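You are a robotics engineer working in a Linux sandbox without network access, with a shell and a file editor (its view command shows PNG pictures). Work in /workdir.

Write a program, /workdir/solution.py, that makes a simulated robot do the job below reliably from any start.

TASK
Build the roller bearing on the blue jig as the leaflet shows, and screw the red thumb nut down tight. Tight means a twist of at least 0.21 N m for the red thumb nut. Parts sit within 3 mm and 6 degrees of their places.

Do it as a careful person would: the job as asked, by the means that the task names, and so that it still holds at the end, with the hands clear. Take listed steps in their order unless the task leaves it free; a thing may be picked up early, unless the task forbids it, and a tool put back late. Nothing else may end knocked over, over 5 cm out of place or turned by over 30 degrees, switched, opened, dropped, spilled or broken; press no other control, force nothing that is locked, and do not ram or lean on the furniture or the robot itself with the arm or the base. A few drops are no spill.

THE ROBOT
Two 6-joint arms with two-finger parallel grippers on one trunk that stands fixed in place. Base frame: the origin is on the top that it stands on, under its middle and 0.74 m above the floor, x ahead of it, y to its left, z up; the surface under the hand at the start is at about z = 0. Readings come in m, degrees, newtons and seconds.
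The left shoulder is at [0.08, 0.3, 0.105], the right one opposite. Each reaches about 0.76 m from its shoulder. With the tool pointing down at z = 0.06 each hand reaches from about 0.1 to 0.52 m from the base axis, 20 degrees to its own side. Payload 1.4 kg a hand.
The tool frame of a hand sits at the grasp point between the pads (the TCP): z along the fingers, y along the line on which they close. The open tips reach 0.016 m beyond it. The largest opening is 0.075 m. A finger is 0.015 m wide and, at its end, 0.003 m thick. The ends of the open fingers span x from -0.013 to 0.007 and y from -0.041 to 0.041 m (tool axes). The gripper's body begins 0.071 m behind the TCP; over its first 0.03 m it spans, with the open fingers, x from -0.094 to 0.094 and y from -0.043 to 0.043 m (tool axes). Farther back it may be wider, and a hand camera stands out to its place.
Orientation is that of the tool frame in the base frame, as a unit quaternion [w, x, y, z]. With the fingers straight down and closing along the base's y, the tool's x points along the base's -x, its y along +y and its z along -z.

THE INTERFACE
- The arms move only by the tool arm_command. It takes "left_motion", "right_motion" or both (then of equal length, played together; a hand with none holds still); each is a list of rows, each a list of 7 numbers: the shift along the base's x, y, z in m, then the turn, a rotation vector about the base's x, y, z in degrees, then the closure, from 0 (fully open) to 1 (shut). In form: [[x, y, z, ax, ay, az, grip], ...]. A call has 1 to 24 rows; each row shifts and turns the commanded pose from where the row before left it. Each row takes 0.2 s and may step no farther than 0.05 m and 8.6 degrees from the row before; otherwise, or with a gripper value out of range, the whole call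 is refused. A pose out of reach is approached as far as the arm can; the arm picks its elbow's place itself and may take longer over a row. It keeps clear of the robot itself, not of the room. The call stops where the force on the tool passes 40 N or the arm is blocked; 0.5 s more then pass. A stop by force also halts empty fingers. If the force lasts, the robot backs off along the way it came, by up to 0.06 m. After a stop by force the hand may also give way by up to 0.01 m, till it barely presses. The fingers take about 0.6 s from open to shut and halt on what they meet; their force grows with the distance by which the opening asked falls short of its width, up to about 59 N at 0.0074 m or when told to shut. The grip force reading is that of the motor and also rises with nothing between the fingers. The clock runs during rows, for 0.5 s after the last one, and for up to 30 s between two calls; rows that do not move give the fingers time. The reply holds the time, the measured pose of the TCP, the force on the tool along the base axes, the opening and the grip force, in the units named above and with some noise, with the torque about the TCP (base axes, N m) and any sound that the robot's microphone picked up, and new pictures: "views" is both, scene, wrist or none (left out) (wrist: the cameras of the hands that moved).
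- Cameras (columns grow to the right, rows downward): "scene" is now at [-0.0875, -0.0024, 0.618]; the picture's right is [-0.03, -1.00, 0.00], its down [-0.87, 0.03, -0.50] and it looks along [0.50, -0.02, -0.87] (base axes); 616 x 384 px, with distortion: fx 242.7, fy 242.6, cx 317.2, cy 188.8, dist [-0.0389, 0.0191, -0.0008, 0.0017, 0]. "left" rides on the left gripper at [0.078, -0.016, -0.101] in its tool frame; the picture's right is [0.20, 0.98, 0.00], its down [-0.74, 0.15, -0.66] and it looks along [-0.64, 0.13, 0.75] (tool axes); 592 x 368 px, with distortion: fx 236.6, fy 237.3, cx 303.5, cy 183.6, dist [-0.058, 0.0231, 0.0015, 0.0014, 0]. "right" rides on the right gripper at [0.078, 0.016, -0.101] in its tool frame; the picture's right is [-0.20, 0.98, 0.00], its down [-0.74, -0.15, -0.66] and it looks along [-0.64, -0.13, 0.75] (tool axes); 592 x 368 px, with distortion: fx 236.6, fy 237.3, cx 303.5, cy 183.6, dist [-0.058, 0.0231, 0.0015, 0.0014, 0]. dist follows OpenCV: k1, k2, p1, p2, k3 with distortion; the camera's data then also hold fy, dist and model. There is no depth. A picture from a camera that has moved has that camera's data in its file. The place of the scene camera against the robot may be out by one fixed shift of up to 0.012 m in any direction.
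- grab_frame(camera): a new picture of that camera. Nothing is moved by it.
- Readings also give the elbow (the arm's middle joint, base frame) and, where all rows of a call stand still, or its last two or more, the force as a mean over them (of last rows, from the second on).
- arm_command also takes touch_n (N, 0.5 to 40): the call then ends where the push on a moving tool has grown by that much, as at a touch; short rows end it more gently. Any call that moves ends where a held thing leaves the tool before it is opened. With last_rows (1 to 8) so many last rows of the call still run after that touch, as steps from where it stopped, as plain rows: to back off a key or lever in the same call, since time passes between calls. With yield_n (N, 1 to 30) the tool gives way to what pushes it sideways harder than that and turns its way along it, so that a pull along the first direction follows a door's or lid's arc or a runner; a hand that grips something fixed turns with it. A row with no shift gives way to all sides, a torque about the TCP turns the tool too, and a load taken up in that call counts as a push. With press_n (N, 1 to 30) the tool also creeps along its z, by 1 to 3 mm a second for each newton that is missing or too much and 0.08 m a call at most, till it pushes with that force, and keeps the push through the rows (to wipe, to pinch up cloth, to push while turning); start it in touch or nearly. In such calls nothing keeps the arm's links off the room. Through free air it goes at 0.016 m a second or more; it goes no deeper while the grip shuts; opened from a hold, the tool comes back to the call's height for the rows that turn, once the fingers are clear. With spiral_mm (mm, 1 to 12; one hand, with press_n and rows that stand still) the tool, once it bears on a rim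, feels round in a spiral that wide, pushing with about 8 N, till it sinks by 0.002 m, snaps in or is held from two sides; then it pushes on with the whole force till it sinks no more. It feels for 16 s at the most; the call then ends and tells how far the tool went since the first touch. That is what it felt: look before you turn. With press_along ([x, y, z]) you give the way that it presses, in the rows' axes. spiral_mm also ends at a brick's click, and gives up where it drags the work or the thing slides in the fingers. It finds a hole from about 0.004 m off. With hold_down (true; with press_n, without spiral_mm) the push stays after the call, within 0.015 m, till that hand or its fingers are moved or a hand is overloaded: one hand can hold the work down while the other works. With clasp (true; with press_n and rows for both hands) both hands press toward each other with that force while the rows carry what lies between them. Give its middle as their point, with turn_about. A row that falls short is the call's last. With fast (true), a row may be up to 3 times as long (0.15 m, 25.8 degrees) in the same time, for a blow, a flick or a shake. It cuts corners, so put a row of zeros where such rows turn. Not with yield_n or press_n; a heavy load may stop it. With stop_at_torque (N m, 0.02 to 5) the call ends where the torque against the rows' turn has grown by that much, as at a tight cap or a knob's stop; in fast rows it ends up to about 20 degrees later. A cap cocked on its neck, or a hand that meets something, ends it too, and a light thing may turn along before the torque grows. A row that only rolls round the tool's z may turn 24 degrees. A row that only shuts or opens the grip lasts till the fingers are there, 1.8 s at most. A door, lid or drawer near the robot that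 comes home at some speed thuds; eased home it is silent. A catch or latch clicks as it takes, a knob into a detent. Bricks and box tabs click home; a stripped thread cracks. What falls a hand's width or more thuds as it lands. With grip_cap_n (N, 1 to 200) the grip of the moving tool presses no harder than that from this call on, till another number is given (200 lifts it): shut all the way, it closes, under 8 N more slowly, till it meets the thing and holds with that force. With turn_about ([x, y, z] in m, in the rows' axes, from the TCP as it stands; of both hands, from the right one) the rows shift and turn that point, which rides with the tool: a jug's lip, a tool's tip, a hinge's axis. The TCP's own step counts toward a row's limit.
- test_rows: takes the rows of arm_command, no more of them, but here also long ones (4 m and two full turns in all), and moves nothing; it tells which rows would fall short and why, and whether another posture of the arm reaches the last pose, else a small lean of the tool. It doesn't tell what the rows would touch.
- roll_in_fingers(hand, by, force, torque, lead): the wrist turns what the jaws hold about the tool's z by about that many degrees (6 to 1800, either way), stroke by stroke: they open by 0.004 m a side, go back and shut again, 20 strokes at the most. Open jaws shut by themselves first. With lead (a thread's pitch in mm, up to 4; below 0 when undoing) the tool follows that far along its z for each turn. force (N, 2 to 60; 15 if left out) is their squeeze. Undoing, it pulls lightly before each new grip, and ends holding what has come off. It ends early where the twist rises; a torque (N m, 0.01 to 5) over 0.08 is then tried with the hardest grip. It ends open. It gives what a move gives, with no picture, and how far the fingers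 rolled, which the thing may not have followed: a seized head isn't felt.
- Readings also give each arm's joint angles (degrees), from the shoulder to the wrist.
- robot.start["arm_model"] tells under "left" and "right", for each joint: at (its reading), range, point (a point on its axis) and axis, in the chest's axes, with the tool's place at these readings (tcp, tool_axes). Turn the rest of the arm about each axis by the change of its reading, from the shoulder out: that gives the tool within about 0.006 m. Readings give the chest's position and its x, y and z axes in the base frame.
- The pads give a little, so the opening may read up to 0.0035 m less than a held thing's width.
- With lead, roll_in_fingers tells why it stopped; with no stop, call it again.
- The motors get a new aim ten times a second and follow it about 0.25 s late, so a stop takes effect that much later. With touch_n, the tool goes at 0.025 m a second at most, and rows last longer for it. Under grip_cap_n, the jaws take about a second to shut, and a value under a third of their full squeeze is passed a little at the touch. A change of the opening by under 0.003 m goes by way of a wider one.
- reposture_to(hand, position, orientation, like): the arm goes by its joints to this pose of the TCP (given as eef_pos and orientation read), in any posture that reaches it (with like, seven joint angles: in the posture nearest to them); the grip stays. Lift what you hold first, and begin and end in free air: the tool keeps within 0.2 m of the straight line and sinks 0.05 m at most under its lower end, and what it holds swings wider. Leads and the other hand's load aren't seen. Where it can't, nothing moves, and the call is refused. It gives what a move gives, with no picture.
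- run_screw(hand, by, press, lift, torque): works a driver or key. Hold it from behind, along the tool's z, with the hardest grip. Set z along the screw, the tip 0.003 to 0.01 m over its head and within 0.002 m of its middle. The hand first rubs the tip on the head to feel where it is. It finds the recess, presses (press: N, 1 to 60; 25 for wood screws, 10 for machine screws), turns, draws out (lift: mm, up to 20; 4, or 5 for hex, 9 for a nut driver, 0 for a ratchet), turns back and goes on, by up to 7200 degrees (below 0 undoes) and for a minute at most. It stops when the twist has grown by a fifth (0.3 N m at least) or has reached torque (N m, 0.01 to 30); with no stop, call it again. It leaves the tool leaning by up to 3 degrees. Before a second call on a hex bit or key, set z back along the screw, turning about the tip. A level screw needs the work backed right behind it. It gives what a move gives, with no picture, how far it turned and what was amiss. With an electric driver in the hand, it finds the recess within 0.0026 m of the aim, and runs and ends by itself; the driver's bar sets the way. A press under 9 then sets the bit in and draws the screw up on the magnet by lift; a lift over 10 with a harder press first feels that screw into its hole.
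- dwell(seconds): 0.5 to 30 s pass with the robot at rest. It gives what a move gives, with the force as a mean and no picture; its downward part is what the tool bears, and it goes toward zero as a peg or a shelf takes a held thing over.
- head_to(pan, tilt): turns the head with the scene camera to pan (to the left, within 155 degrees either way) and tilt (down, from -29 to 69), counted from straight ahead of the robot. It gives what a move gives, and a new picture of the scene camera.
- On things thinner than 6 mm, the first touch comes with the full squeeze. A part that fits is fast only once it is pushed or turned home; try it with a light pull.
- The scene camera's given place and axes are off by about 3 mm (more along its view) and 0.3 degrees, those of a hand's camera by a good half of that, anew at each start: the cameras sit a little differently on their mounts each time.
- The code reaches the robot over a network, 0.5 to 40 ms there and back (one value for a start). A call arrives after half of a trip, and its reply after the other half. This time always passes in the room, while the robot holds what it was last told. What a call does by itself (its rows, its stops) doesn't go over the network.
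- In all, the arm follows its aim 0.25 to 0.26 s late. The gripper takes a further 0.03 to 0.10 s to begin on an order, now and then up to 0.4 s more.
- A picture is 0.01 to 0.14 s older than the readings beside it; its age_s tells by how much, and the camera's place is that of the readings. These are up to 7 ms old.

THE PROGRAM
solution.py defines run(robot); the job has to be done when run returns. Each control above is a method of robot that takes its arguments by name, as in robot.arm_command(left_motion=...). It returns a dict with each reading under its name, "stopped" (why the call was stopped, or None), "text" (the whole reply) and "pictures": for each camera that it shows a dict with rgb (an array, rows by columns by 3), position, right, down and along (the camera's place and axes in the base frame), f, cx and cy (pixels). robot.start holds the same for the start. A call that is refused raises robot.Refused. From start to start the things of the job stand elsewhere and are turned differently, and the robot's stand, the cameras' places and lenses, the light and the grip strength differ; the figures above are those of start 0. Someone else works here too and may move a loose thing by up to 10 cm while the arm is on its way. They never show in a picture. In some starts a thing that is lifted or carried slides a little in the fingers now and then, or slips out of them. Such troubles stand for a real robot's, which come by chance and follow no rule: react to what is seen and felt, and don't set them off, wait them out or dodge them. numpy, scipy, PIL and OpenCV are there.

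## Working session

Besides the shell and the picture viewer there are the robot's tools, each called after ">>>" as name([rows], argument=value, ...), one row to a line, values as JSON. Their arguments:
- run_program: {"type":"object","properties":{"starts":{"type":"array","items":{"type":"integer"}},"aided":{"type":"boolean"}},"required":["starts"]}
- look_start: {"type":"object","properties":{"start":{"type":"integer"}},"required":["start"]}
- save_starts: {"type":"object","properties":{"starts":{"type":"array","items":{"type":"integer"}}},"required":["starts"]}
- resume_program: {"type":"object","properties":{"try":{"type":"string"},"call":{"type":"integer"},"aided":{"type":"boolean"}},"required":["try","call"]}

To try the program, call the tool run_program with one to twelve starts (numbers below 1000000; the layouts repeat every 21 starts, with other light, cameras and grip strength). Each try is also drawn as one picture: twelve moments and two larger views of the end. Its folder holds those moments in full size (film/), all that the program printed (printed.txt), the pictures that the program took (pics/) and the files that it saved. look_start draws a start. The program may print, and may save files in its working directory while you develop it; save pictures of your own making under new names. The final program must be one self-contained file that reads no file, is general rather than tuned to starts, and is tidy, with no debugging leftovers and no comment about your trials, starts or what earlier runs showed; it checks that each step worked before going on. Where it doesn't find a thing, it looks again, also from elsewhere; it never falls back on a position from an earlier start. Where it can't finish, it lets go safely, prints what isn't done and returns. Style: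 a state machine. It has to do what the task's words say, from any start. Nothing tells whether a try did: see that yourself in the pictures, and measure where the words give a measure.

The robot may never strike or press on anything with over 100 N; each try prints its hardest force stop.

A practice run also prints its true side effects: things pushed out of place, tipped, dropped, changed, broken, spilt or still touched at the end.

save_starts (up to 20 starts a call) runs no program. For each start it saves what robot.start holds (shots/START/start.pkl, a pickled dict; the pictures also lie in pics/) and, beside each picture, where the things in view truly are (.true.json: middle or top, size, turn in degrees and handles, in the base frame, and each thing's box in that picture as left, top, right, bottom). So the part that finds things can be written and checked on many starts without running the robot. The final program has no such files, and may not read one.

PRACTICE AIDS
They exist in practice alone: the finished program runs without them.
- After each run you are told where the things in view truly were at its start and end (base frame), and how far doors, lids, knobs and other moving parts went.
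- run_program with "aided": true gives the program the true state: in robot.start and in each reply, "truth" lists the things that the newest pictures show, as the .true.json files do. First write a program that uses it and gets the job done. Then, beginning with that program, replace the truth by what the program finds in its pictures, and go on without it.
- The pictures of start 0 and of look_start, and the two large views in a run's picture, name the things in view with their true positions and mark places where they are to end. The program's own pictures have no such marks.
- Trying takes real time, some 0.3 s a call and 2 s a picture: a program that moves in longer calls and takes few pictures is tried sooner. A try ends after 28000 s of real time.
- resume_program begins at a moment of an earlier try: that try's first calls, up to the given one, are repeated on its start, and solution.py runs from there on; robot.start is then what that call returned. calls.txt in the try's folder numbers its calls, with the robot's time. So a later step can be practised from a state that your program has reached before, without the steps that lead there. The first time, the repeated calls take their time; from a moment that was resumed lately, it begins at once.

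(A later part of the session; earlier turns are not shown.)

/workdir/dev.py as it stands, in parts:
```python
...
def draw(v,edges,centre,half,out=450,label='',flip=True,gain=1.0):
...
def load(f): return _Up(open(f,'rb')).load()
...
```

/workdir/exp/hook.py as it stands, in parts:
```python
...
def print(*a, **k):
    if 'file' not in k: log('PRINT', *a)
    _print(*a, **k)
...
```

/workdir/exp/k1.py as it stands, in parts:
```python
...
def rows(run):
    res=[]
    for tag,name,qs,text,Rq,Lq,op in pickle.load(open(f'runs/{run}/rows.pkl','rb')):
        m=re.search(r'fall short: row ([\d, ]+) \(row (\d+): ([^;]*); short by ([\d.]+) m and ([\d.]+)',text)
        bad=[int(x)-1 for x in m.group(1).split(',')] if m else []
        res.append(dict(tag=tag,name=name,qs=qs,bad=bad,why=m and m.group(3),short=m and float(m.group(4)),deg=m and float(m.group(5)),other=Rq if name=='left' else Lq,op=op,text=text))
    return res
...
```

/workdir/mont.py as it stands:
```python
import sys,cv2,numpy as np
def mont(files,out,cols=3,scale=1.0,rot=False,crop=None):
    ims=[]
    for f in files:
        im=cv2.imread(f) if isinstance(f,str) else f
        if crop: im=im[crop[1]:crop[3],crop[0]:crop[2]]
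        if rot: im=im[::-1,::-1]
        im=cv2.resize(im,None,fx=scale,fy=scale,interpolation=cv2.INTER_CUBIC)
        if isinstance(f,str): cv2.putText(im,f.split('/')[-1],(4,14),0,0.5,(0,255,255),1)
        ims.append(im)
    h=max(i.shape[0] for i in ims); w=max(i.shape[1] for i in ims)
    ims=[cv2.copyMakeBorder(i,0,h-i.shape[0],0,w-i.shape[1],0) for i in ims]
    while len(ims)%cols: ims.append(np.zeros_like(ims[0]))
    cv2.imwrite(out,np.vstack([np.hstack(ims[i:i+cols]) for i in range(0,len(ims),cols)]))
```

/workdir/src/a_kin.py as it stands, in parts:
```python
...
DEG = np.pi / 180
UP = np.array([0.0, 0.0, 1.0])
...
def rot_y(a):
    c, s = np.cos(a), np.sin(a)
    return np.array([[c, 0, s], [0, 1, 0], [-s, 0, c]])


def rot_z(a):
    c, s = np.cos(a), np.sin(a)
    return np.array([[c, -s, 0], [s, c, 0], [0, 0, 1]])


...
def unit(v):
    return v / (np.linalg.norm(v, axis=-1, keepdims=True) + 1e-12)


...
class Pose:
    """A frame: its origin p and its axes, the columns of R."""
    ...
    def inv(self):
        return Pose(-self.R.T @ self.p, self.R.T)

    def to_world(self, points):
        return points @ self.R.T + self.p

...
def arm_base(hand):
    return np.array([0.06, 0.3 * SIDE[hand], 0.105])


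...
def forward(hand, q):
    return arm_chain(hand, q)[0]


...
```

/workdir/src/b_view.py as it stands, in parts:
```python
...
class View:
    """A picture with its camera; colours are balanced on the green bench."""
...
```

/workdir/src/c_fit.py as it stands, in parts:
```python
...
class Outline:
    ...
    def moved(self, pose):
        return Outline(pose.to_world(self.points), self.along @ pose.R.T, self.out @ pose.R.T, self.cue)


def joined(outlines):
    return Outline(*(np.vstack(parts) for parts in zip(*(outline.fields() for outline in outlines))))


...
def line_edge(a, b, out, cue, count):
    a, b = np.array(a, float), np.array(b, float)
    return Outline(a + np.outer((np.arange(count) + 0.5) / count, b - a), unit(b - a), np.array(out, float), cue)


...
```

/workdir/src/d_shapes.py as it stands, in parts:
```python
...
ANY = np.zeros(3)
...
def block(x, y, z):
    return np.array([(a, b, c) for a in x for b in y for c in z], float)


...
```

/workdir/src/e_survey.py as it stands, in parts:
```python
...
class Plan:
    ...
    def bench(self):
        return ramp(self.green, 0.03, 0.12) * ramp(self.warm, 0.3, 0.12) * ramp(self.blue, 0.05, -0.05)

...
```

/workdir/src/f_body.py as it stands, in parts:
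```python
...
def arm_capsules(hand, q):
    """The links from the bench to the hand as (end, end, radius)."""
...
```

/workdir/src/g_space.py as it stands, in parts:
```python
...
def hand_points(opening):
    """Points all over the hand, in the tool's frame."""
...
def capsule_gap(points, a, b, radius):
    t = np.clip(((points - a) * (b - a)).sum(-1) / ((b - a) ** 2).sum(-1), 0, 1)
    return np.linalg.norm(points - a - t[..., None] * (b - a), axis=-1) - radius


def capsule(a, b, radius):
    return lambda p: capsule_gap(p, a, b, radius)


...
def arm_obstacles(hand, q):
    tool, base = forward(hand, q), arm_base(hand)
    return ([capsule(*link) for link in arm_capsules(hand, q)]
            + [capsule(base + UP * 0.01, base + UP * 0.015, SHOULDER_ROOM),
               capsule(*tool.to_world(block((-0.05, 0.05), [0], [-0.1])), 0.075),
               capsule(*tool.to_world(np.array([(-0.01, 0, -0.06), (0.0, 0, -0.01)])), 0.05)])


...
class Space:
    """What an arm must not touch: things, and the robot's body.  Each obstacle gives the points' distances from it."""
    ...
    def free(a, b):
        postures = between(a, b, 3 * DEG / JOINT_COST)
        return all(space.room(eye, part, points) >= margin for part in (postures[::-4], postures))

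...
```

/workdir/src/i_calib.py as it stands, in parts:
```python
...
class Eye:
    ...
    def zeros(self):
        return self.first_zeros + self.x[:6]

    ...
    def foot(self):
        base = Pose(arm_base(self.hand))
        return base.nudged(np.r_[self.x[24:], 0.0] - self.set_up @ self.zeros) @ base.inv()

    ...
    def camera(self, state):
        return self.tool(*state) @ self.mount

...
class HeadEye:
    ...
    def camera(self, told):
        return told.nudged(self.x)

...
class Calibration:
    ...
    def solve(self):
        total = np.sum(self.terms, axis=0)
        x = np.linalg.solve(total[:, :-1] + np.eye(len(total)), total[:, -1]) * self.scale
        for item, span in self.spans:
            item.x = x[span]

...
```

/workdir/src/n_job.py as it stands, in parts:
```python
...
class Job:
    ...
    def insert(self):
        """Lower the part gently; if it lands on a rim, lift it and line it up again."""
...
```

```bash
cd /workdir && cat > exp/k2.py <<'E'
import sys; sys.path.insert(0,'/workdir'); sys.path.insert(0,'/workdir/exp')
from k1 import *
def boundaries(runs):
    out=[];free=[]
    for run in runs:
      for a in rows(run):
        qs=a['qs']; bad=a['bad']
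        if bad and bad[0]<3: continue
        k=bad[0] if bad else len(qs)
        for q in qs[2:k-1][::-1][:9:3]: free.append((a,q))
        if not bad: free.append((a,qs[-2]))
        if bad and a['deg']<=1 and a['short']<0.0125:
            step=np.linalg.norm(forward(a['name'],qs[k]).p-forward(a['name'],qs[k-1]).p)
            out.append((a,qs[k]+(qs[k-1]-qs[k])*a['short']/step))
    return out,free
if __name__=='__main__':
    B,F=boundaries(['036_start3']); print(len(B),len(F))
    for tag in ('own','other','trunk'):
        res=[]
        for a,q in B:
            if a['tag']!=tag: continue
            tool=forward('left',q); pts=hand_points(a['op']); W=tool.to_world(pts)
            caps=arm_capsules('left',q)
            obs={'own':[capsule(c[0],c[1],c[2]-0.013) for c in caps[:2]],'other':arm_obstacles('right',a['other']),'trunk':Space(-1,[]).body}[tag]
            g=np.array([o(W) for o in obs]); i,j=np.unravel_index(g.argmin(),g.shape)
            res.append((i,*(pts[j]*1e3).round(),g.min()*1e3))
        import collections; d=collections.defaultdict(list)
        for r in res: d[r[:4]].append(r[4])
        print(tag)
        for k in sorted(d): print('  ',np.array(k),len(d[k]),np.percentile(d[k],[0,50,100]).round(1))
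E
python3 exp/k2.py; python3 - <<'E'
import cv2,glob
fs=sorted(glob.glob('/workdir/runs/036_start3/film/*')); print(fs)
E
```

```text
299 1080
own
   [  0.   6. -40.  16.] 1 [18.2 18.2 18.2]
   [  0.  70.  40. -80.] 2 [-13.9 -13.  -12.1]
   [  0.  96.  40. -80.] 2 [-27.2 -20.8 -14.5]
   [  1. -68. -66. -66.] 1 [20.7 20.7 20.7]
   [  1. -41. -66. -66.] 6 [-1.5 23.2 44.3]
   [  1. -41.  66. -66.] 2 [ 4.5 12.2 19.9]
   [  1. -32. -62. -52.] 2 [16.3 35.9 55.5]
   [  1. -32.  62. -52.] 1 [48.2 48.2 48.2]
   [   1.  -14.  -66. -120.] 1 [0.2 0.2 0.2]
   [  1. -14. -66. -66.] 3 [-4.9  1.2 19.1]
   [  1. -14.  66. -66.] 8 [ 1.2 18.7 54.4]
   [  1. -11.  62. -52.] 1 [43.2 43.2 43.2]
   [  1.  -9.  57. -41.] 2 [19.1 19.7 20.2]
   [ 1.  6. 40. 16.] 1 [18.7 18.7 18.7]
   [  1.   7. -41.  11.] 1 [20.6 20.6 20.6]
   [ 1.  7. 21.  0.] 1 [20.2 20.2 20.2]
   [ 1.  7. 42.  6.] 1 [20.9 20.9 20.9]
   [ 1.  7. 43.  0.] 1 [20. 20. 20.]
   [ 1.  7. 44. -6.] 1 [21. 21. 21.]
   [  1.   8. -57. -41.] 1 [16.6 16.6 16.6]
   [  1.   8.  52. -30.] 1 [18.4 18.4 18.4]
   [  1.   9.  62. -52.] 1 [16.6 16.6 16.6]
   [   1.   12.  -66. -120.] 3 [-0.8  4.3 30.7]
   [  1.  12. -66. -66.] 20 [-0.3 19.8 61.4]
   [   1.   12.   66. -120.] 5 [-9.1 26.1 51. ]
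   [  1.  12.  66. -66.] 17 [-6.2 15.1 70.6]
   [  1.  40. -40. -80.] 1 [12.7 12.7 12.7]
   [  1.  40.  40. -80.] 1 [2.6 2.6 2.6]
   [  1.  70. -40. -80.] 8 [ 4.2  8.8 35. ]
   [  1.  70.  40. -80.] 5 [-13.9  -1.6  34.9]
   [   1.   96.  -40. -135.] 5 [10.8 12.7 13.8]
   [  1.  96. -40. -80.] 28 [-12.4   5.5  30. ]
   [  1.  96.   0. -80.] 10 [-10.8   3.6  14.9]
   [  1.  96.  40. -80.] 19 [-27.1 -16.5  19.6]
other
   [   6.  -94.  -66. -120.] 2 [-27.7   4.9  37.5]
   [  6. -94. -66. -66.] 3 [-58.4 -39.6 -18.3]
   [  6. -94. -33. -66.] 9 [-39.3 -19.8  25. ]
   [   6.  -94.    0. -120.] 1 [40.8 40.8 40.8]
   [  6. -94.   0. -66.] 6 [-39.6 -22.2  18.2]
   [  6. -94.  33. -66.] 3 [-38.7 -21.2  -7. ]
   [   6.  -94.   66. -120.] 2 [-10.   4.  18.]
   [  6. -94.  66. -66.] 11 [-34.9 -17.6  24.6]
   [  6. -68. -66. -66.] 3 [-32.  -29.1  -4.9]
   [  6. -68.  66. -66.] 4 [-25.  -11.1  17.5]
   [  6. -41. -66. -66.] 6 [-53.6 -18.2   5.8]
   [  6. -41.  66. -66.] 1 [-2.7 -2.7 -2.7]
   [  6. -33. -26. -20.] 1 [-31.4 -31.4 -31.4]
   [  6. -33.  26. -20.] 1 [21.7 21.7 21.7]
   [  6. -28.  16. -12.] 1 [-24.9 -24.9 -24.9]
   [  6. -23. -22.  -6.] 1 [-25.8 -25.8 -25.8]
   [   6.  -14.  -66. -120.] 1 [-14.6 -14.6 -14.6]
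   [  6. -14. -66. -66.] 1 [-41.4 -41.4 -41.4]
   [  6.   6. -18.  16.] 1 [-32.5 -32.5 -32.5]
   [  6.   7. -26. -20.] 1 [-12.8 -12.8 -12.8]
   [  6.   7. -23. -12.] 1 [-13.1 -13.1 -13.1]
   [ 6.  7. 21.  0.] 1 [-43.8 -43.8 -43.8]
   [  6.   8. -35. -41.] 1 [-34.2 -34.2 -34.2]
   [  6.  12. -66. -66.] 13 [-40.9   3.1  41.6]
   [  6.  70. -40. -80.] 8 [-49.5 -37.1  -0.3]
   [  6.  96. -40. -80.] 3 [-17.5  -1.4   0.7]
   [   6.   96.    0. -135.] 1 [-30.3 -30.3 -30.3]
   [  6.  96.   0. -80.] 1 [-49.3 -49.3 -49.3]
trunk
   [  0. -94. -66. -66.] 6 [-2.   2.9 11.4]
   [  0. -94. -33. -66.] 3 [-3.5  1.2 21.2]
   [  0. -94.   0. -66.] 2 [ 0.   8.2 16.5]
   [  0. -94.  33. -66.] 1 [-5.9 -5.9 -5.9]
   [  0. -94.  66. -66.] 4 [-10.4  12.2  20.9]
   [  0. -45.  57. -41.] 1 [1.1 1.1 1.1]
   [  0. -41. -66. -66.] 1 [-5.5 -5.5 -5.5]
   [   0.  -14.  -66. -120.] 1 [-1.1 -1.1 -1.1]
   [  0. -14. -66. -66.] 1 [12.3 12.3 12.3]
   [  0.  -3. -40.  16.] 2 [-5.5 -3.3 -1.1]
   [  0.   6. -40.  16.] 2 [ 2.   6.3 10.7]
   [  0.  70. -40. -80.] 3 [-11.4  -8.3   3. ]
   [   0.   96.  -40. -135.] 1 [4.3 4.3 4.3]
   [  0.  96. -40. -80.] 1 [-16.3 -16.3 -16.3]
   [   0.   96.    0. -135.] 2 [-13.4  -3.2   7. ]
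   [  0.  96.   0. -80.] 1 [7.1 7.1 7.1]
   [  1. -52. -62. -52.] 1 [10.4 10.4 10.4]
   [  1. -45. -38. -41.] 1 [11.1 11.1 11.1]
   [  1. -23. -38.  -6.] 1 [6.2 6.2 6.2]
   [  1. -19. -43.   0.] 2 [-3.8 -1.4  1.1]
   [  1. -10. -41.  11.] 1 [-5.4 -5.4 -5.4]
   [  1.   3. -40.  16.] 1 [-4.8 -4.8 -4.8]
   [  1.   6. -40.  16.] 3 [-12.3  -9.2  -7.8]
   [  1.   6. -38.  16.] 1 [-0.4 -0.4 -0.4]
   [  1.   7. -44.  -6.] 1 [-6. -6. -6.]
   [  1.   7. -42.   6.] 1 [-8.5 -8.5 -8.5]
   [  1.   7. -41.  11.] 2 [-7.4 -6.5 -5.5]
   [  1.   8. -57. -41.] 1 [-7.8 -7.8 -7.8]
['/workdir/runs/036_start3/film/00_0s.png', '/workdir/runs/036_start3/film/01_5s.png', '/workdir/runs/036_start3/film/02_5s.png', '/workdir/runs/036_start3/film/03_11s.png', '/workdir/runs/036_start3/film/04_17s.png', '/workdir/runs/036_start3/film/05_22s.png', '/workdir/runs/036_start3/film/06_22s.png', '/workdir/runs/036_start3/film/07_30s.png', '/workdir/runs/036_start3/film/08_35s.png', '/workdir/runs/036_start3/film/09_40s.png', '/workdir/runs/036_start3/film/10_40s.png', '/workdir/runs/036_start3/film/11_44s.png']
```

```bash
cd /workdir && python3 - <<'E'
import cv2,numpy as np,glob
a=cv2.imread('runs/036_start3/film/08_35s.png'); b=cv2.imread('runs/036_start3/film/11_44s.png'); print(a.shape)
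fs=sorted(glob.glob('runs/035_start117/pics/*right.png')); print(len(fs))
c=cv2.imread('runs/035_start112/pics/478_scene.png')
z=lambda im,s:cv2.resize(im,None,fx=s,fy=s,interpolation=cv2.INTER_CUBIC)
g=lambda im:(255*(im/255.)**0.6).astype(np.uint8)
h,w=a.shape[:2]
top=np.hstack([g(z(b[:int(h*.95),int(w*.15):int(w*.65)],2))[:700,:600],g(z(c[150:330,380:600],3.9))[:700,:800]])
cv2.imwrite('v/a.png',top)
E
```

```text
(400, 640, 3)
90
```

View /workdir/v/a.png

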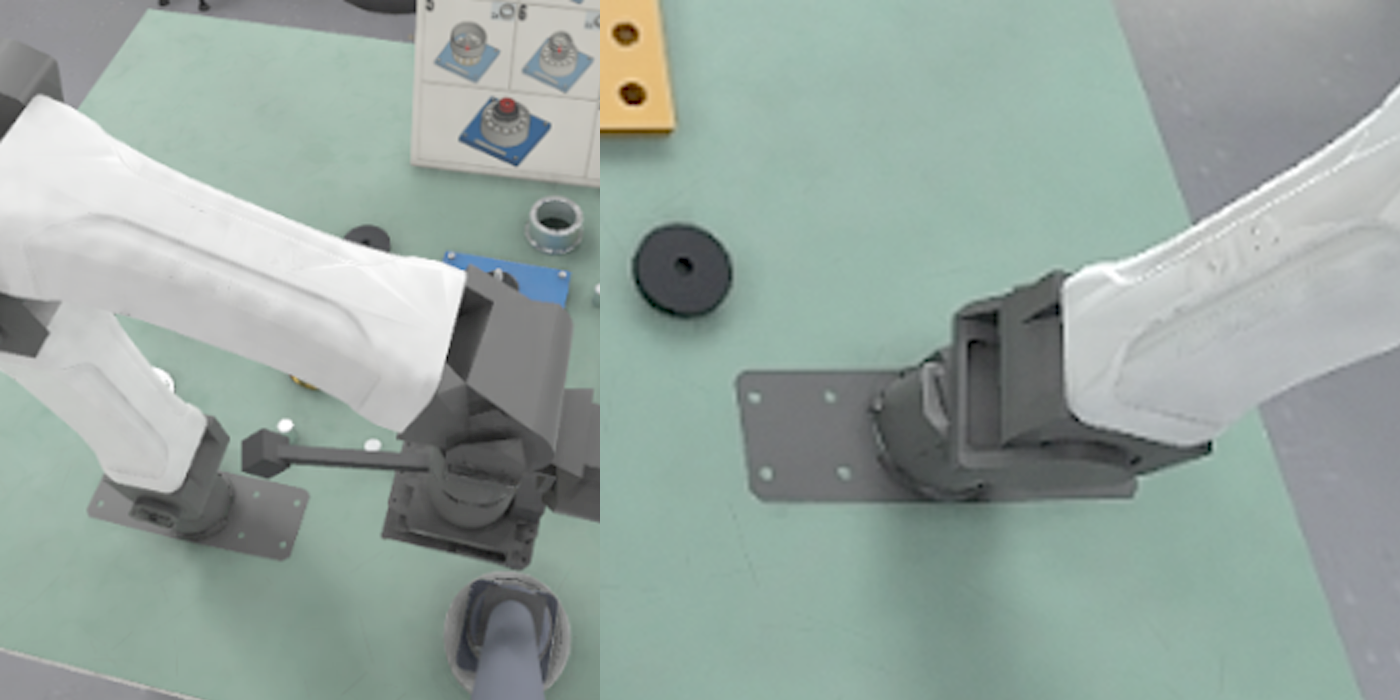

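```bash
cd /workdir && cat > exp/k3.py <<'E'
import sys; sys.path.insert(0,'/workdir'); sys.path.insert(0,'/workdir/exp')
from k2 import *
from scipy.optimize import least_squares
B,F=boundaries(['036_start3']+sys.argv[1:]); S=B+F; nB=len(B)
def frames(hand,q):
    b=arm_base(hand); R1=rot_z(q[0]); return Pose(b*[1,1,0]),Pose(b*[1,1,0],R1),Pose(b+R1[:,0]*0.02,R1@rot_y(q[1]))
MIR=np.diag([1.,-1,1])
T=[];OP=[];TR=[]
for a,q in S:
    n=a['name']; tool=forward(n,q); o='right' if n=='left' else 'left'
    fr=[*frames(n,q),*frames(o,a['other']),Pose()]
    if n=='right': tool=Pose(tool.p,tool.R@MIR)
    T.append([np.c_[(f.inv()@tool).R,(f.inv()@tool).p*1e3] for f in fr]); OP.append(a['op']*1e3)
T=np.array(T); OP=np.array(OP); TAG=np.array([a['tag'] for a,q in S])
P=dict(cx=(82,8),cy=(-16,5),cz=(-105,8),cr=(18,6),          # camera ball
  sx=(-20,20),sz=(-135,20),sr=(7,5),                         # stalk root
  bx0=(-90,15),bx1=(0,15),by=(43,10),bz0=(-71,8),bz1=(-101,10),
  mr=(33,8),mz0=(-110,15),
  tipx=(0,3),tipy=(1,3),tipz=(14,3),tipr=(3,3),f1x=(-10,6),f1y=(4,4),f1z=(-12,6),f1r=(8,6),f2x=(-25,10),f2y=(5,10),f2z=(-55,8),f2r=(14,8),
  m=(8,6),
  base_r=(36,8),base_top=(55,20), plate_top=(5,6),plate_y=(100,20),
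  s_r=(36,8),s_y0=(-20,15),s_y1=(20,15),s_x=(0,5),s_z=(0,5),
  a_x=(0,8),a_hx=(10,10),a_hy=(10,10),a_r=(22,8),
  t_r=(28,8),t_x0=(0,10),t_x1=(-110,20),f_r=(55,10),f_top=(45,15))
K=list(P); x0=np.array([P[k][0] for k in K],float); sd=np.array([P[k][1] for k in K],float)
lin=lambda a,b,n:np.linspace(np.array(a,float),np.array(b,float),n)
def hand(p):
    g={}
    g['cam']=np.array([[p.cx,p.cy,p.cz,p.cr]]); g['stalk']=lin([p.cx,p.cy,p.cz,p.sr],[p.sx,0,p.sz,p.sr],6)[1:]
    xs,ys=np.linspace(p.bx0,p.bx1,5),np.linspace(-p.by,p.by,5)
    g['body']=np.array([(x,y,z,0) for i,x in enumerate(xs) for j,y in enumerate(ys) for z in (p.bz0,p.bz1) if i in(0,4) or j in(0,4)])
    g['motor']=lin([-44,0,p.mz0,p.mr],[-44,0,-166,p.mr],4)
    f=np.vstack([lin([p.tipx,p.tipy,p.tipz,p.tipr],[p.f1x,p.f1y,p.f1z,p.f1r],3)[:2],lin([p.f1x,p.f1y,p.f1z,p.f1r],[p.f2x,p.f2y,p.f2z,p.f2r],4)])
    g['fing']=np.vstack([f,f*[1,-1,1,1]]); names=[k for k in g for _ in g[k]]
    sg=np.r_[np.zeros(len(names)-12),[.5]*6,[-.5]*6]
    H=np.vstack(list(g.values()))[None].repeat(len(OP),0); H[...,1]+=OP[:,None]*sg
    return H,names
def rbox(X,c,h,r=0):
    d=np.abs(X-c)-h; return np.linalg.norm(np.maximum(d,0),axis=-1)+np.minimum(d.max(-1),0)-r
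def cyl(X,r,top):
    d=np.stack([np.hypot(X[...,0],X[...,1])-r,X[...,2]-top],-1); return np.linalg.norm(np.maximum(d,0),axis=-1)+np.minimum(d.max(-1),0)
class NS: pass
def gaps(x):
    p=NS(); p.__dict__.update(zip(K,x)); H,names=hand(p); X=np.einsum('nfij,nkj->nfki',T[...,:3],H[...,:3])+T[:,:,None,:,3]; G={}
    for o,t in ((0,'own'),(3,'oth')):
        G[t+'base']=cyl(X[:,o],p.base_r,p.base_top)
        G[t+'sh']=rbox(X[:,o+2],[p.s_x,(p.s_y0+p.s_y1)/2,p.s_z],[0,abs(p.s_y1-p.s_y0)/2,0],p.s_r)
        G[t+'arm']=rbox(X[:,o+2],[p.a_x,0,132],[abs(p.a_hx),abs(p.a_hy),132],p.a_r)
    G['trunk']=capsule_gap(X[:,6],np.array([p.t_x0,0,40]),np.array([p.t_x1,0,450]),p.t_r); G['foot']=cyl(X[:,6],p.f_r,p.f_top)
    return np.stack(list(G.values()),1)-H[:,None,:,3]-p.m,list(G),names
def res(x):
    g=gaps(x)[0].min((1,2)); r=np.r_[g[:nB],np.minimum(g[nB:],0)]/1.5
    return np.r_[np.sign(r)*np.sqrt(2*np.log1p(r*r/2))*1.0,(x-x0)/sd]
def report(x):
    G,on,hn=gaps(x); g=G.min((1,2)); print({k:round(float(v),1) for k,v in zip(K,x)})
    import collections; d=collections.defaultdict(list)
    for i in range(nB):
        o,h=np.unravel_index(G[i].argmin(),G[i].shape); d[TAG[i],on[o],hn[h]].append(g[i])
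    for k in sorted(d): print('  ',*k,len(d[k]),np.percentile(d[k],[0,10,50,90,100]).round(1))
    print('free violated',(g[nB:]<-3).sum(),g[nB:].min())
if __name__=='__main__':
    r=least_squares(res,x0,x_scale=sd,diff_step=None,max_nfev=25); print(r.cost); report(r.x); np.save('exp/k3.npy',r.x)
E
time python3 exp/k3.py
```

```text
746.8475270259461
{'cx': 82.0, 'cy': -20.5, 'cz': -117.8, 'cr': 15.4, 'sx': -20.0, 'sz': -135.0, 'sr': 7.0, 'bx0': -92.4, 'bx1': -4.0, 'by': 46.7, 'bz0': -60.5, 'bz1': -96.8, 'mr': 36.0, 'mz0': -110.0, 'tipx': -3.8, 'tipy': 0.3, 'tipz': 10.2, 'tipr': 3.0, 'f1x': -7.4, 'f1y': -2.8, 'f1z': -15.8, 'f1r': 12.8, 'f2x': -6.2, 'f2y': 14.9, 'f2z': -69.8, 'f2r': 13.6, 'm': 4.6, 'base_r': 58.7, 'base_top': 76.0, 'plate_top': 5.0, 'plate_y': 100.0, 's_r': 48.3, 's_y0': -3.5, 's_y1': -3.5, 's_x': 0.2, 's_z': 5.1, 'a_x': 0.9, 'a_hx': 13.5, 'a_hy': 8.1, 'a_r': 28.2, 't_r': 25.6, 't_x0': 22.4, 't_x1': -163.2, 'f_r': 54.2, 'f_top': 46.7}
   other foot body 1 [50. 50. 50. 50. 50.]
   other foot cam 2 [19.4 20.1 22.9 25.7 26.4]
   other foot fing 1 [28.9 28.9 28.9 28.9 28.9]
   other otharm body 6 [-3.6 -2.6 -0.5  4.6  5.9]
   other otharm cam 2 [0.6 0.6 0.6 0.6 0.6]
   other othbase body 28 [-2.5  9.5 21.6 40.1 50.3]
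   other othbase cam 1 [2.4 2.4 2.4 2.4 2.4]
   other othbase fing 30 [-11.9 -10.8  11.   44.5  53.1]
   other othsh body 11 [-6.3 -1.3  4.7 28.  35.4]
   other othsh cam 2 [-4.7 -4.  -1.   1.9  2.6]
   other othsh fing 2 [-2.2 -1.2  2.6  6.4  7.4]
   other trunk cam 1 [23. 23. 23. 23. 23.]
   other trunk motor 1 [45.7 45.7 45.7 45.7 45.7]
   own ownarm body 1 [-1.9 -1.9 -1.9 -1.9 -1.9]
   own ownarm cam 49 [-10.2  -6.3   1.   13.4  30.7]
   own ownbase fing 9 [-8.8 -6.4  0.5 46.5 49.5]
   own ownsh body 30 [-7.1 -5.3 13.7 35.4 45.2]
   own ownsh cam 15 [-5.  -3.6 -2.4  7.2 25.8]
   own ownsh fing 59 [-4.8 -1.8  1.1 35.4 48.7]
   trunk foot fing 15 [-3.  -1.1 -0.1  6.6 17.2]
   trunk trunk body 18 [-2.8 -2.1  0.4  7.3 18.7]
   trunk trunk cam 5 [-0.9 -0.8  0.9  4.4  5.7]
   trunk trunk fing 10 [-6.1 -5.2  0.1  4.1  5.5]
free violated 11 -7.79271427563205
real	7m42.560s
user	7m26.253s
sys	0m16.197s
```

```bash
cd /workdir && python3 - <<'E'
s=open('exp/k3.py').read()
s=s.replace("base_r=(36,8),base_top=(55,20), plate_top=(5,6),plate_y=(100,20),","base_x=(40,10),base_y=(100,15),base_top=(65,20),base_z0=(30,30),base_y1=(50,30),l_r=(40,10),l_top=(100,20),")
s=s.replace("def gaps(x):","def gaps(x,act=None):").replace("H,names=hand(p); X=np.einsum('nfij,nkj->nfki',T[...,:3],H[...,:3])+T[:,:,None,:,3]; G={}",
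 "H,names=hand(p,act); X=H[:,None,:,:3]@T[...,:3].swapaxes(-1,-2)+T[:,:,None,:,3]; G={}")
s=s.replace("def hand(p):","def hand(p,act):").replace("H=np.vstack(list(g.values()))[None].repeat(len(OP),0); H[...,1]+=OP[:,None]*sg",
 "H=np.vstack(list(g.values())); H,sg=(H[None].repeat(len(OP),0),sg) if act is None else (H[act][:,None],sg[act][:,None]); H[...,1]+=OP[:,None]*sg")
s=s.replace("G[t+'base']=cyl(X[:,o],p.base_r,p.base_top)","""n=unit(np.array([p.base_top-p.base_z0,p.base_y-p.base_y1])); Y=X[:,o]
        G[t+'base']=np.maximum(rbox(Y,0,[p.base_x,p.base_y,p.base_top]),(np.abs(Y[...,1])-p.base_y)*n[0]+(Y[...,2]-p.base_z0)*n[1])
        G[t+'l1']=cyl(Y,p.l_r,p.l_top)""")
a=s.index("def res(x):"); b=s.index("def report")
s=s[:a]+'''def fit(x,its=40):
    for it in range(its):
        G=gaps(x)[0]; act=G.min(1).argmin(1); g=G.min((1,2))
        J=np.stack([(gaps(x+e*0.01,act)[0].min((1,2))-g)/0.01 for e in np.eye(len(x))],1)
        c=max(1.5,12*0.85**it); w=np.r_[np.ones(nB),g[nB:]<0]/1.5**2/(1+(g/c)**2)
        dx=np.linalg.solve(J.T@(w[:,None]*J)+np.diag(1/sd**2+0.15),-J.T@(w*g)-(x-x0)/sd**2); x=x+0.7*dx
    return x
'''+s[b:]
s=s[:s.index("if __name__")]+"if __name__=='__main__':\n    x=fit(x0); report(x); np.save('exp/k3.npy',x)\n"
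open('exp/k3.py','w').write(s)
E
time timeout 300 python3 exp/k3.py
```

```text
{'cx': 85.3, 'cy': -21.2, 'cz': -118.9, 'cr': 13.1, 'sx': -20.0, 'sz': -134.9, 'sr': 7.0, 'bx0': -91.8, 'bx1': -2.4, 'by': 42.4, 'bz0': -57.0, 'bz1': -92.3, 'mr': 33.0, 'mz0': -110.0, 'tipx': 0.7, 'tipy': -1.2, 'tipz': 10.3, 'tipr': 2.7, 'f1x': -22.1, 'f1y': -2.6, 'f1z': -29.3, 'f1r': 16.6, 'f2x': -9.9, 'f2y': 7.1, 'f2z': -61.9, 'f2r': 19.6, 'm': 6.4, 'base_x': 35.8, 'base_y': 105.9, 'base_top': 70.6, 'base_z0': 43.7, 'base_y1': 22.2, 'l_r': 30.8, 'l_top': 87.3, 's_r': 46.3, 's_y0': -5.0, 's_y1': -3.8, 's_x': 0.9, 's_z': 1.6, 'a_x': 1.4, 'a_hx': 13.1, 'a_hy': 10.8, 'a_r': 25.3, 't_r': 20.8, 't_x0': 23.7, 't_x1': -150.6, 'f_r': 52.1, 'f_top': 49.4}
   other otharm body 5 [-0.6 -0.5 -0.3  4.8  6.7]
   other otharm cam 2 [-0.7 -0.4  0.7  1.8  2.1]
   other othbase body 6 [-0.   0.   5.  12.  13.2]
   other othbase fing 67 [-8.5 -2.3  2.1  7.5 17.5]
   other othl1 body 1 [-0. -0. -0. -0. -0.]
   other othsh body 4 [-2.9 -2.3 -0.6  0.6  1.1]
   other othsh cam 1 [-1.3 -1.3 -1.3 -1.3 -1.3]
   other othsh fing 2 [-0.6  0.1  2.6  5.1  5.8]
   own ownarm body 1 [0.1 0.1 0.1 0.1 0.1]
   own ownarm cam 39 [-10.4  -6.5   0.3   2.8   4.2]
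   own ownbase fing 55 [-10.2  -8.4  -0.8   3.8   9.2]
   own ownsh body 12 [-6.5 -5.5 -1.7  1.7 14.4]
   own ownsh cam 12 [-4.  -2.8 -1.   3.9  7.3]
   own ownsh fing 44 [-6.3 -3.5 -0.3  3.5  5.9]
   trunk foot fing 15 [-4.  -0.6  0.1  4.9 11.6]
   trunk trunk body 18 [-5.8 -2.6  1.2 10.9 20.1]
   trunk trunk cam 5 [-1.3 -0.6  0.8  2.4  3.3]
   trunk trunk fing 10 [-3.7 -2.9  0.2  5.2  6.9]
free violated 12 -6.300986316031213
real	0m25.497s
user	0m29.108s
sys	0m0.492s
```

```bash
cd /workdir && python3 - <<'E'
s=open('exp/k3.py').read()
a=s.index("P=dict("); b=s.index("K=list(P)")
s=s[:a]+'''P=dict(cx=(85,8),cy=(-20,5),cz=(-115,8),ca=(12,6),cb=(12,6),cc=(12,6),
  bx0=(-92,15),bx1=(0,15),by=(43,10),bz0=(-65,8),bz1=(-97,10),
  ax0=(-8,3),ax1=(7,1),ay=(3,1),az=(16,1), bbx0=(-28,10),bbx1=(7,4),bby=(7,4),bbz=(-12,10), dx0=(-52,15),dx1=(9,8),dy=(15,10),dz=(-55,10),
  m=(6,6),
  base_x=(36,10),base_y=(100,15),base_top=(55,20),l_r=(35,10),l_top=(90,20),
  s_r=(30,15),s_hx=(15,10),s_hy=(15,10),s_hz=(15,10),s_y=(0,5),s_x=(0,5),s_z=(0,5),
  a_x=(0,8),a_y=(0,4),a_hx=(13,10),a_hy=(10,10),a_r=(22,10),
  t_r=(25,8),t_x0=(10,15),t_x1=(-130,30),f_r=(55,10),f_top=(45,15),k_x=(0,20),k_z=(100,30),k_r=(30,15))
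'''+s[b:]
a=s.index("    g['cam']"); b=s.index("    xs,ys")
s=s[:a]+'''    CR=np.array([[0.20,0.98,0],[-0.74,0.15,-0.66],[-0.64,0.13,0.75]])
    g['cam']=np.c_[block((-p.ca,0,p.ca),(-p.cb,0,p.cb),(-p.cc,0,p.cc))@CR+[p.cx,p.cy,p.cz],np.zeros(27)]
'''+s[b:]
a=s.index("    g['motor']"); b=s.index("    H=np.vstack")
s=s[:a]+'''    sec=np.vstack([lin([p.az,p.ax0,p.ax1,p.ay],[p.bbz,p.bbx0,p.bbx1,p.bby],4)[:3],lin([p.bbz,p.bbx0,p.bbx1,p.bby],[p.dz,p.dx0,p.dx1,p.dy],5)])
    f=np.array([(x,y,z,0) for z,x0,x1,t in sec for x in (x0,(x0+x1)/2,x1) for y in (0,t)])
    g['fing']=np.vstack([f,f*[1,-1,1,1]]); names=[k if k!='fing' else 'f%d'%(i%len(f)//6//3) for k in g for i,_ in enumerate(g[k])]
    sg=np.r_[np.zeros(len(names)-2*len(f)),[.5]*len(f),[-.5]*len(f)]
'''+s[b:]
a=s.index("        n=unit("); b=s.index("        G[t+'l1']")
s=s[:a]+"        Y=X[:,o]; G[t+'base']=rbox(Y,0,[p.base_x,p.base_y,p.base_top])\n"+s[b:]
s=s.replace("[p.s_x,(p.s_y0+p.s_y1)/2,p.s_z],[0,abs(p.s_y1-p.s_y0)/2,0]","[p.s_x,p.s_y,p.s_z],np.abs([p.s_hx,p.s_hy,p.s_hz])").replace("[p.a_x,0,132]","[p.a_x,p.a_y,132]")
s=s.replace("; G['foot']","; G['knob']=np.linalg.norm(X[:,6]-[p.k_x,0,p.k_z],axis=-1)-p.k_r; G['foot']").replace('k3.npy','k4.npy')
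open('exp/k4.py','w').write(s)
E
time timeout 300 python3 exp/k4.py
```

```text
{'cx': 85.4, 'cy': -20.5, 'cz': -113.0, 'ca': 11.4, 'cb': 12.5, 'cc': 9.7, 'bx0': -97.0, 'bx1': -0.8, 'by': 48.7, 'bz0': -58.7, 'bz1': -84.6, 'ax0': -9.7, 'ax1': 7.1, 'ay': 3.4, 'az': 15.9, 'bbx0': -29.2, 'bbx1': 6.3, 'bby': 8.9, 'bbz': -9.9, 'dx0': -63.1, 'dx1': 10.3, 'dy': 29.0, 'dz': -56.7, 'm': -1.1, 'base_x': 36.4, 'base_y': 106.9, 'base_top': 64.4, 'l_r': 44.0, 'l_top': 86.7, 's_r': 47.1, 's_hx': 0.6, 's_hy': 1.6, 's_hz': 26.9, 's_y': -1.1, 's_x': -0.9, 's_z': 16.4, 'a_x': -2.5, 'a_y': -0.5, 'a_hx': 18.3, 'a_hy': 8.8, 'a_r': 20.2, 't_r': 23.7, 't_x0': 19.4, 't_x1': -141.4, 'f_r': 54.1, 'f_top': 50.9, 'k_x': 4.2, 'k_z': 83.7, 'k_r': 30.8}
   other otharm body 3 [-1.  -0.7  0.2  1.7  2. ]
   other othbase body 7 [-2.2 -1.2  0.8  3.5  4.1]
   other othbase f0 13 [-3.8 -1.2  3.2  7.5  8.5]
   other othbase f1 33 [-4.7 -3.   0.5  4.6  8.1]
   other othbase f2 12 [-1.1 -0.7  1.3  4.5  4.7]
   other othl1 cam 1 [1.2 1.2 1.2 1.2 1.2]
   other othl1 f0 4 [ 0.6  0.7  5.7 13.9 15.3]
   other othl1 f2 1 [0.9 0.9 0.9 0.9 0.9]
   other othsh body 8 [-8.6 -6.6 -1.4  0.8  3.5]
   other othsh cam 3 [-4.9 -4.5 -3.1 -2.3 -2.2]
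   other othsh f0 2 [-1.3 -1.2 -0.7 -0.1 -0. ]
   other othsh f2 1 [-6.1 -6.1 -6.1 -6.1 -6.1]
   own ownarm cam 5 [-2.9 -2.  -0.1  1.5  2. ]
   own ownbase body 1 [-2.3 -2.3 -2.3 -2.3 -2.3]
   own ownbase f0 30 [-7.6 -6.  -1.   4.3  7.8]
   own ownbase f1 20 [-6.1 -5.3 -1.8  0.9  3.2]
   own ownbase f2 4 [-5.5 -4.4 -0.6  3.2  4.4]
   own ownsh body 13 [-9.1 -7.7 -5.8 -0.2  0.2]
   own ownsh cam 40 [-5.9 -3.8 -1.3  1.2  5.8]
   own ownsh f0 12 [-3.4 -1.8 -0.9 -0.4  0. ]
   own ownsh f1 14 [-3.8 -2.9 -1.6 -0.2 -0. ]
   own ownsh f2 24 [-7.2 -5.  -2.8  0.2  0.9]
   trunk foot f0 9 [-4.2 -1.9  0.   1.   2. ]
   trunk foot f1 2 [0.3 0.5 1.2 1.9 2.1]
   trunk foot f2 1 [-2.2 -2.2 -2.2 -2.2 -2.2]
   trunk knob body 7 [-6.6 -2.8  1.   5.9 10.1]
   trunk knob cam 1 [-2.2 -2.2 -2.2 -2.2 -2.2]
   trunk knob f0 3 [-1.1 -0.9  0.1  0.4  0.5]
   trunk knob f2 5 [-2.1 -1.6  0.3  2.5  4. ]
   trunk trunk body 11 [-5.3 -1.2 -0.2  8.9 20.5]
   trunk trunk cam 4 [-3.3 -2.1  1.6  4.2  5.1]
   trunk trunk f0 3 [-0.3 -0.2  0.1  0.7  0.8]
   trunk trunk f2 2 [-2.7 -2.4 -1.3 -0.3  0. ]
free violated 6 -6.088752738473721
real	0m47.073s
user	0m50.241s
sys	0m0.848s
```

```bash
cd /workdir && python3 - <<'E'
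s=open('exp/k4.py').read()
s=s.replace("base_x=(36,10),base_y=(100,15),base_top=(55,20),l_r=(35,10),l_top=(90,20),","base_x=(36,10),base_y=(100,15),base_top=(60,20),base_cx=(0,5),base_cy=(0,5),base_r=(3,5),mo=(0,5),l_x=(10,10),l_hx=(40,10),l_hy=(35,10),l_y=(0,5),l_top=(130,20),l_r=(5,10),")
s=s.replace("rbox(Y,0,[p.base_x,p.base_y,p.base_top])","rbox(Y,[p.base_cx,p.base_cy,0],np.array([p.base_x,p.base_y,p.base_top])-p.base_r,p.base_r)")
s=s.replace("cyl(Y,p.l_r,p.l_top)","rbox(X[:,o+1],[p.l_x,p.l_y,0],np.array([p.l_hx,p.l_hy,p.l_top])-p.l_r,p.l_r)")
s=s.replace("    G['trunk']=","    for k in G: G[k]=G[k]-p.mo*(k[:3]=='oth')\n    G['trunk']=").replace('k4.npy','k5.npy')
open('exp/k5.py','w').write(s)
E
time timeout 300 python3 exp/k5.py
```

```text
{'cx': 84.4, 'cy': -20.1, 'cz': -111.8, 'ca': 10.2, 'cb': 11.9, 'cc': 11.6, 'bx0': -96.5, 'bx1': -10.3, 'by': 44.7, 'bz0': -59.0, 'bz1': -85.2, 'ax0': -6.3, 'ax1': 6.0, 'ay': 3.2, 'az': 14.9, 'bbx0': -28.5, 'bbx1': 5.6, 'bby': 7.8, 'bbz': -9.9, 'dx0': -74.4, 'dx1': 9.3, 'dy': 28.7, 'dz': -57.0, 'm': 3.7, 'base_x': 34.7, 'base_y': 106.5, 'base_top': 62.0, 'base_cx': -3.8, 'base_cy': -2.3, 'base_r': 15.3, 'mo': 4.8, 'l_x': 14.3, 'l_hx': 31.1, 'l_hy': 25.6, 'l_y': 0.6, 'l_top': 116.7, 'l_r': -8.6, 's_r': 40.2, 's_hx': -0.3, 's_hy': 4.0, 's_hz': 28.4, 's_y': -0.7, 's_x': 1.4, 's_z': 15.9, 'a_x': -0.1, 'a_y': 0.5, 'a_hx': 11.1, 'a_hy': 10.6, 'a_r': 20.9, 't_r': 19.1, 't_x0': 21.7, 't_x1': -145.2, 'f_r': 50.4, 'f_top': 47.8, 'k_x': 2.9, 'k_z': 82.7, 'k_r': 28.0}
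   other otharm body 3 [-0.2 -0.2 -0.1  0.5  0.6]
   other othbase body 7 [-1.9 -0.7  0.2  0.8  1. ]
   other othbase f0 18 [-6.6 -4.4 -0.3  4.9  5.5]
   other othbase f1 32 [-5.2 -1.6  0.3  4.5  9.3]
   other othbase f2 11 [-4.4 -2.3  0.9  3.9  4.8]
   other othl1 body 1 [0.9 0.9 0.9 0.9 0.9]
   other othl1 cam 1 [0.4 0.4 0.4 0.4 0.4]
   other othl1 f0 1 [15.2 15.2 15.2 15.2 15.2]
   other othl1 f2 1 [0.6 0.6 0.6 0.6 0.6]
   other othsh body 6 [-7.9 -5.9 -2.   2.   3.6]
   other othsh cam 3 [-5.6 -5.3 -4.2 -3.4 -3.2]
   other othsh f0 3 [-2.5 -2.2 -0.9 10.2 13. ]
   other othsh f2 1 [-7.3 -7.3 -7.3 -7.3 -7.3]
   own ownarm cam 5 [-4.6 -4.  -0.2  1.3  1.8]
   own ownbase body 1 [-0.4 -0.4 -0.4 -0.4 -0.4]
   own ownbase f0 29 [-5.8 -5.1  0.2  4.6  7. ]
   own ownbase f1 21 [-1.8 -1.   0.3  4.8  6.3]
   own ownbase f2 3 [-2.1 -1.7 -0.1  0.1  0.2]
   own ownl1 f2 1 [-0. -0. -0. -0. -0.]
   own ownsh body 3 [-4.9 -4.1 -0.9 -0.2 -0.1]
   own ownsh cam 41 [-5.6 -3.3 -1.1  1.1  5.2]
   own ownsh f0 15 [-3.2 -2.6 -1.2  0.1  0.4]
   own ownsh f1 11 [-4.5 -2.9 -1.3 -0.2 -0.1]
   own ownsh f2 33 [-7.7 -5.7 -3.1  1.   1.8]
   trunk foot f0 9 [-3.9 -1.8  0.   0.5  1.7]
   trunk foot f1 3 [0.1 0.1 0.4 1.4 1.7]
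   trunk foot f2 2 [-2.4 -1.   4.6 10.1 11.5]
   trunk knob body 6 [-6.8 -3.6  0.1  2.6  4.3]
   trunk knob cam 1 [-2. -2. -2. -2. -2.]
   trunk knob f0 3 [-0.2  0.   0.7  0.7  0.7]
   trunk knob f2 4 [-2.2 -1.6 -0.1  0.5  0.6]
   trunk trunk body 10 [-5.2 -1.4  0.1 12.4 20.5]
   trunk trunk cam 4 [-2.1 -1.3  1.4  4.7  5.8]
   trunk trunk f0 4 [-1.6 -1.1  0.1  0.9  1.2]
   trunk trunk f2 2 [-1.6 -0.6  3.4  7.5  8.5]
free violated 2 -3.0562561125440992
real	0m51.274s
user	0m54.718s
sys	0m0.747s
```

```bash
cd /workdir && cat dev.py | head -70; cat > exp/k6.py <<'E'
import sys; sys.path.insert(0,'/workdir')
from dev import *
import glob
for s in (112,129,116,117,118,119):
    job=load(sorted(glob.glob(f'runs/035_start{s}/job*.pkl'))[-1])[0]
    for h in job.hands: print(s,h.name,h.eye.zeros/DEG,(h.eye.foot.to_world(arm_base(h.name))-arm_base(h.name))*1e3,h.eye.x[24:27]*1e3,h.eye.x[27:]/DEG)
E
python3 exp/k6.py
```

```text
from scipy.optimize import least_squares
import glob,pickle,json,sys,time
exec(''.join(open(f).read() for f in sorted(glob.glob('/workdir/src/*.py'))))
np.set_printoptions(precision=4,suppress=True,linewidth=200)
from mont import mont
def start(i): return pickle.load(open(f'/workdir/shots/{i}/start.pkl','rb'))
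def truth(i,cams=('scene','left','right')):
    out={}
    for c in cams:
        for t in json.load(open(f'/workdir/shots/{i}/pics/000_{c}.true.json'))['things']: out[(t['name'],tuple(t['centre']))]=t
    return list(out.values())
def bgr(v): return np.clip(v.rgb[...,::-1]*255,0,255).astype(np.uint8)
def tool_read(r,h):
    q=r[h+'_orientation']; return Pose(r[h+'_eef_pos'],Rotation.from_quat([*q[1:],q[0]]).as_matrix())
def draw(v,edges,centre,half,out=450,label='',flip=True,gain=1.0):
    uv=v.project(np.array(centre)[None])[0]; s=out/(2*half*v.focal[0]/v.pose.to_local(np.array(centre))[2]); f=-s if flip else s
    M=np.array([[f,0,out/2-f*uv[0]],[0,f,out/2-f*uv[1]]]); b=np.clip(bgr(v)*gain,0,255).astype(np.uint8); im=cv2.warpAffine(b,M,(out,out),flags=cv2.INTER_CUBIC)
    cols=[(0,0,255),(255,0,255),(0,255,255),(255,128,0)]
    for k,e in enumerate(edges):
        if e is None: continue
        pts=e.points if hasattr(e,'points') else e
        if len(pts)==0: continue
        for p in v.project(pts)@M[:,:2].T+M[:,2]: cv2.circle(im,tuple(int(t) for t in (p*8).round()),8,cols[k%4],-1,cv2.LINE_AA,3)
    cv2.putText(im,label,(4,16),0,0.5,(0,255,255),1); return im
class _Up(pickle.Unpickler):
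    def persistent_load(self,k): return None if k=='robot' else k[1] if isinstance(k,tuple) else globals()[k]
def load(f): return _Up(open(f,'rb')).load()
def lview(run,n):
    d=load(f'/workdir/runs/{run}/view{n:03d}.pkl'); v=View.__new__(View); v.__dict__.update(d)
    v.raw=cv2.imdecode(d['raw8'],1).astype(np.float32)/255; v.hidden=cv2.imdecode(d['hid8'],0); v.rgb=v.raw*d['gain'].astype(np.float32); v.n=n; v.run=run; v.__dict__.setdefault('fits',[]); return v
def views(run): return sorted(int(f[-7:-4]) for f in glob.glob(f'/workdir/runs/{run}/view*.pkl'))
def overlay(v,scale=1.0,label=''):
    im=cv2.resize(bgr(v),None,fx=scale,fy=scale,interpolation=cv2.INTER_CUBIC)
    for who,nm,p0,p1,cam,sup in v.fits:
        if nm not in globals(): continue
        e=globals()[nm](p1.to_local(cam.p)).moved(p1)
        for p in (v.project(e.points,cam)+0.5)*scale-0.5:
            if abs(p).max()<1e4: cv2.circle(im,tuple(int(t) for t in (p*8).round()),7,(0,0,255) if sup>0.7 else (255,0,255),-1,cv2.LINE_AA,3)
    im=im[::-1,::-1].copy(); cv2.putText(im,f'{v.n} {v.phase} {label}',(4,16),0,0.5,(0,255,255),1); return im
def plot(series,w=600,h=260,label='',lim=None):
    im=np.full((h,w,3),255,np.uint8); X=np.concatenate([s[0] for s in series]); Y=np.concatenate([s[1] for s in series])
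    x0,x1,y0,y1=X.min(),X.max(),*(lim or (Y.min(),Y.max()))
    for k,(x,y) in enumerate(series):
        p=np.c_[10+(np.array(x)-x0)/(x1-x0+1e-9)*(w-20),h-10-(np.array(y)-y0)/(y1-y0+1e-9)*(h-30)].astype(np.int32); c=[(0,0,255),(255,0,0),(0,150,0),(0,150,200),(150,0,150)][k%5]
        cv2.polylines(im,[p],False,c,1,cv2.LINE_AA)
        for t in p: cv2.circle(im,tuple(int(u) for u in t),2,c,-1)
    cv2.putText(im,f'{label} x {x0:.2f}..{x1:.2f} y {y0:.2f}..{y1:.2f}',(4,14),0,0.45,(0,0,0),1); cv2.rectangle(im,(0,0),(w-1,h-1),(0,0,0)); return im
def close(v,half=0.035,out=400,edges=True,centre=None,label=''):
    P=v.tool@v.held if v.held else None; E=[]
    if edges:
        for who,nm,p0,p1,cam,sup in v.fits:
            if nm in globals() and who!='sight': E.append(globals()[nm](p1.to_local(cam.p)).moved(p1))
    c=centre if centre is not None else (P.to_world(UP*v.kind.height/2) if P else v.tool.to_world(np.array([0,0,0.025])))
    return draw(v,E,c,half,out,f'{v.n} {v.phase} {label}')
def follows(run):
    f=open(f'/workdir/runs/{run}/follow.pkl','rb'); out=[]
    while True:
        try: out.append(pickle.load(f))
        except EOFError: return out
112 left [-0.2472  0.468   0.0155  7.0889  1.8201 -0.8805] [28.2627 -3.5019 -6.5431] [-1.4596 -0.0791 -3.5558] [ 0.7777 -0.8675]
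112 right [ 0.0807 -0.0153 -0.0598 -3.5066 -0.8142 -1.6119] [-11.7402   2.8251   2.8121] [ 3.1533 -0.1534  0.133 ] [-0.13   -0.5378]
129 left [-0.469  -0.1376  0.3035  0.303   2.0895  0.2798] [ 1.1553 -3.4354 -0.6804] [-1.344   0.0963 -0.8963] [ 0.1645 -0.6178]
129 right [ 0.4122 -0.0516  0.038   0.739  -0.7922 -1.6055] [ 4.1213  0.4754 -1.3741] [ 0.8312 -0.6564 -0.6841] [-0.0308 -0.6507]
116 left [-0.0074 -0.1761  0.0383 -4.0022 -0.475  -1.8554] [-17.0211   3.5191   1.3536] [-0.4924  0.4882 -1.1662] [ 0.2282 -0.4974]
116 right [-0.5443 -0.3902 -0.3089  2.1267  2.2661 -0.7375] [ 8.5553 -2.8205 -3.6053] [ 0.746  -0.0924  1.5631] [-0.3345 -0.5657]
117 left [ 0.821  -0.0656  0.3865  3.453   0.1712  0.7984] [11.9296 -5.3384 -3.2924] [-4.0025  0.8048 -1.5395] [ 0.2592 -0.9627]
117 right [ 0.786  -0.1425  0.0055 -0.7617 -0.0962  4.4856] [-0.0035 -5.4108  0.1631] [2.9827 2.4173 0.3532] [-0.0745 -0.3153]
118 left [ 0.1346 -0.0162  0.3828 -1.8622  0.251  -1.6866] [-10.0383   0.4146   0.2628] [-3.7518  0.5796 -2.5105] [ 0.1497 -0.7523]
118 right [ 0.5575  0.6069 -0.0046 -0.4608 -1.0968 -1.7104] [0.9616 0.6405 1.5442] [ 3.0344 -0.5462 -2.2847] [-0.114  -1.0697]
119 left [0.1866 0.223  0.3529 1.5828 0.3869 0.4033] [ 5.3371 -1.7347 -2.3837] [-2.6153  0.8897 -3.6616] [-0.0914 -0.9586]
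119 right [0. 0. 0. 0. 0. 0.] [0. 0. 0.] [0. 0. 0.] [0. 0.]
```

```bash
cd /workdir && cat > exp/k7.py <<'E'
import sys; sys.path.insert(0,'/workdir')
from dev import *
ims=[]
for s,f in ((112,'478'),):
    job=load(sorted(glob.glob(f'runs/035_start{s}/job*.pkl'))[-1])[0]
    pic=json.load(open(f'runs/035_start{s}/pics/{f}_scene.json')); pic['rgb']=cv2.imread(f'runs/035_start{s}/pics/{f}_scene.png')[...,::-1]
    v=View(pic); v.pose=job.bench.head.camera(v.told)
    for h in job.hands:
        c=arm_base(h.name)*[1,1,0]; e=joined([line_edge(c+[a*.036,-.1,0],c+[a*.036,.1,0],UP,ANY,20) for a in(-1,1)]+[line_edge(c+[-.036,a*.1,0],c+[.036,a*.1,0],UP,ANY,8) for a in(-1,1)])
        ims.append(draw(v,[e,None,e.moved(h.eye.foot)],c,0.2,600,h.name,flip=False,gain=1.3))
mont(ims,'v/a.png',2)
E
python3 exp/k7.py
```

```text
(no output)
```

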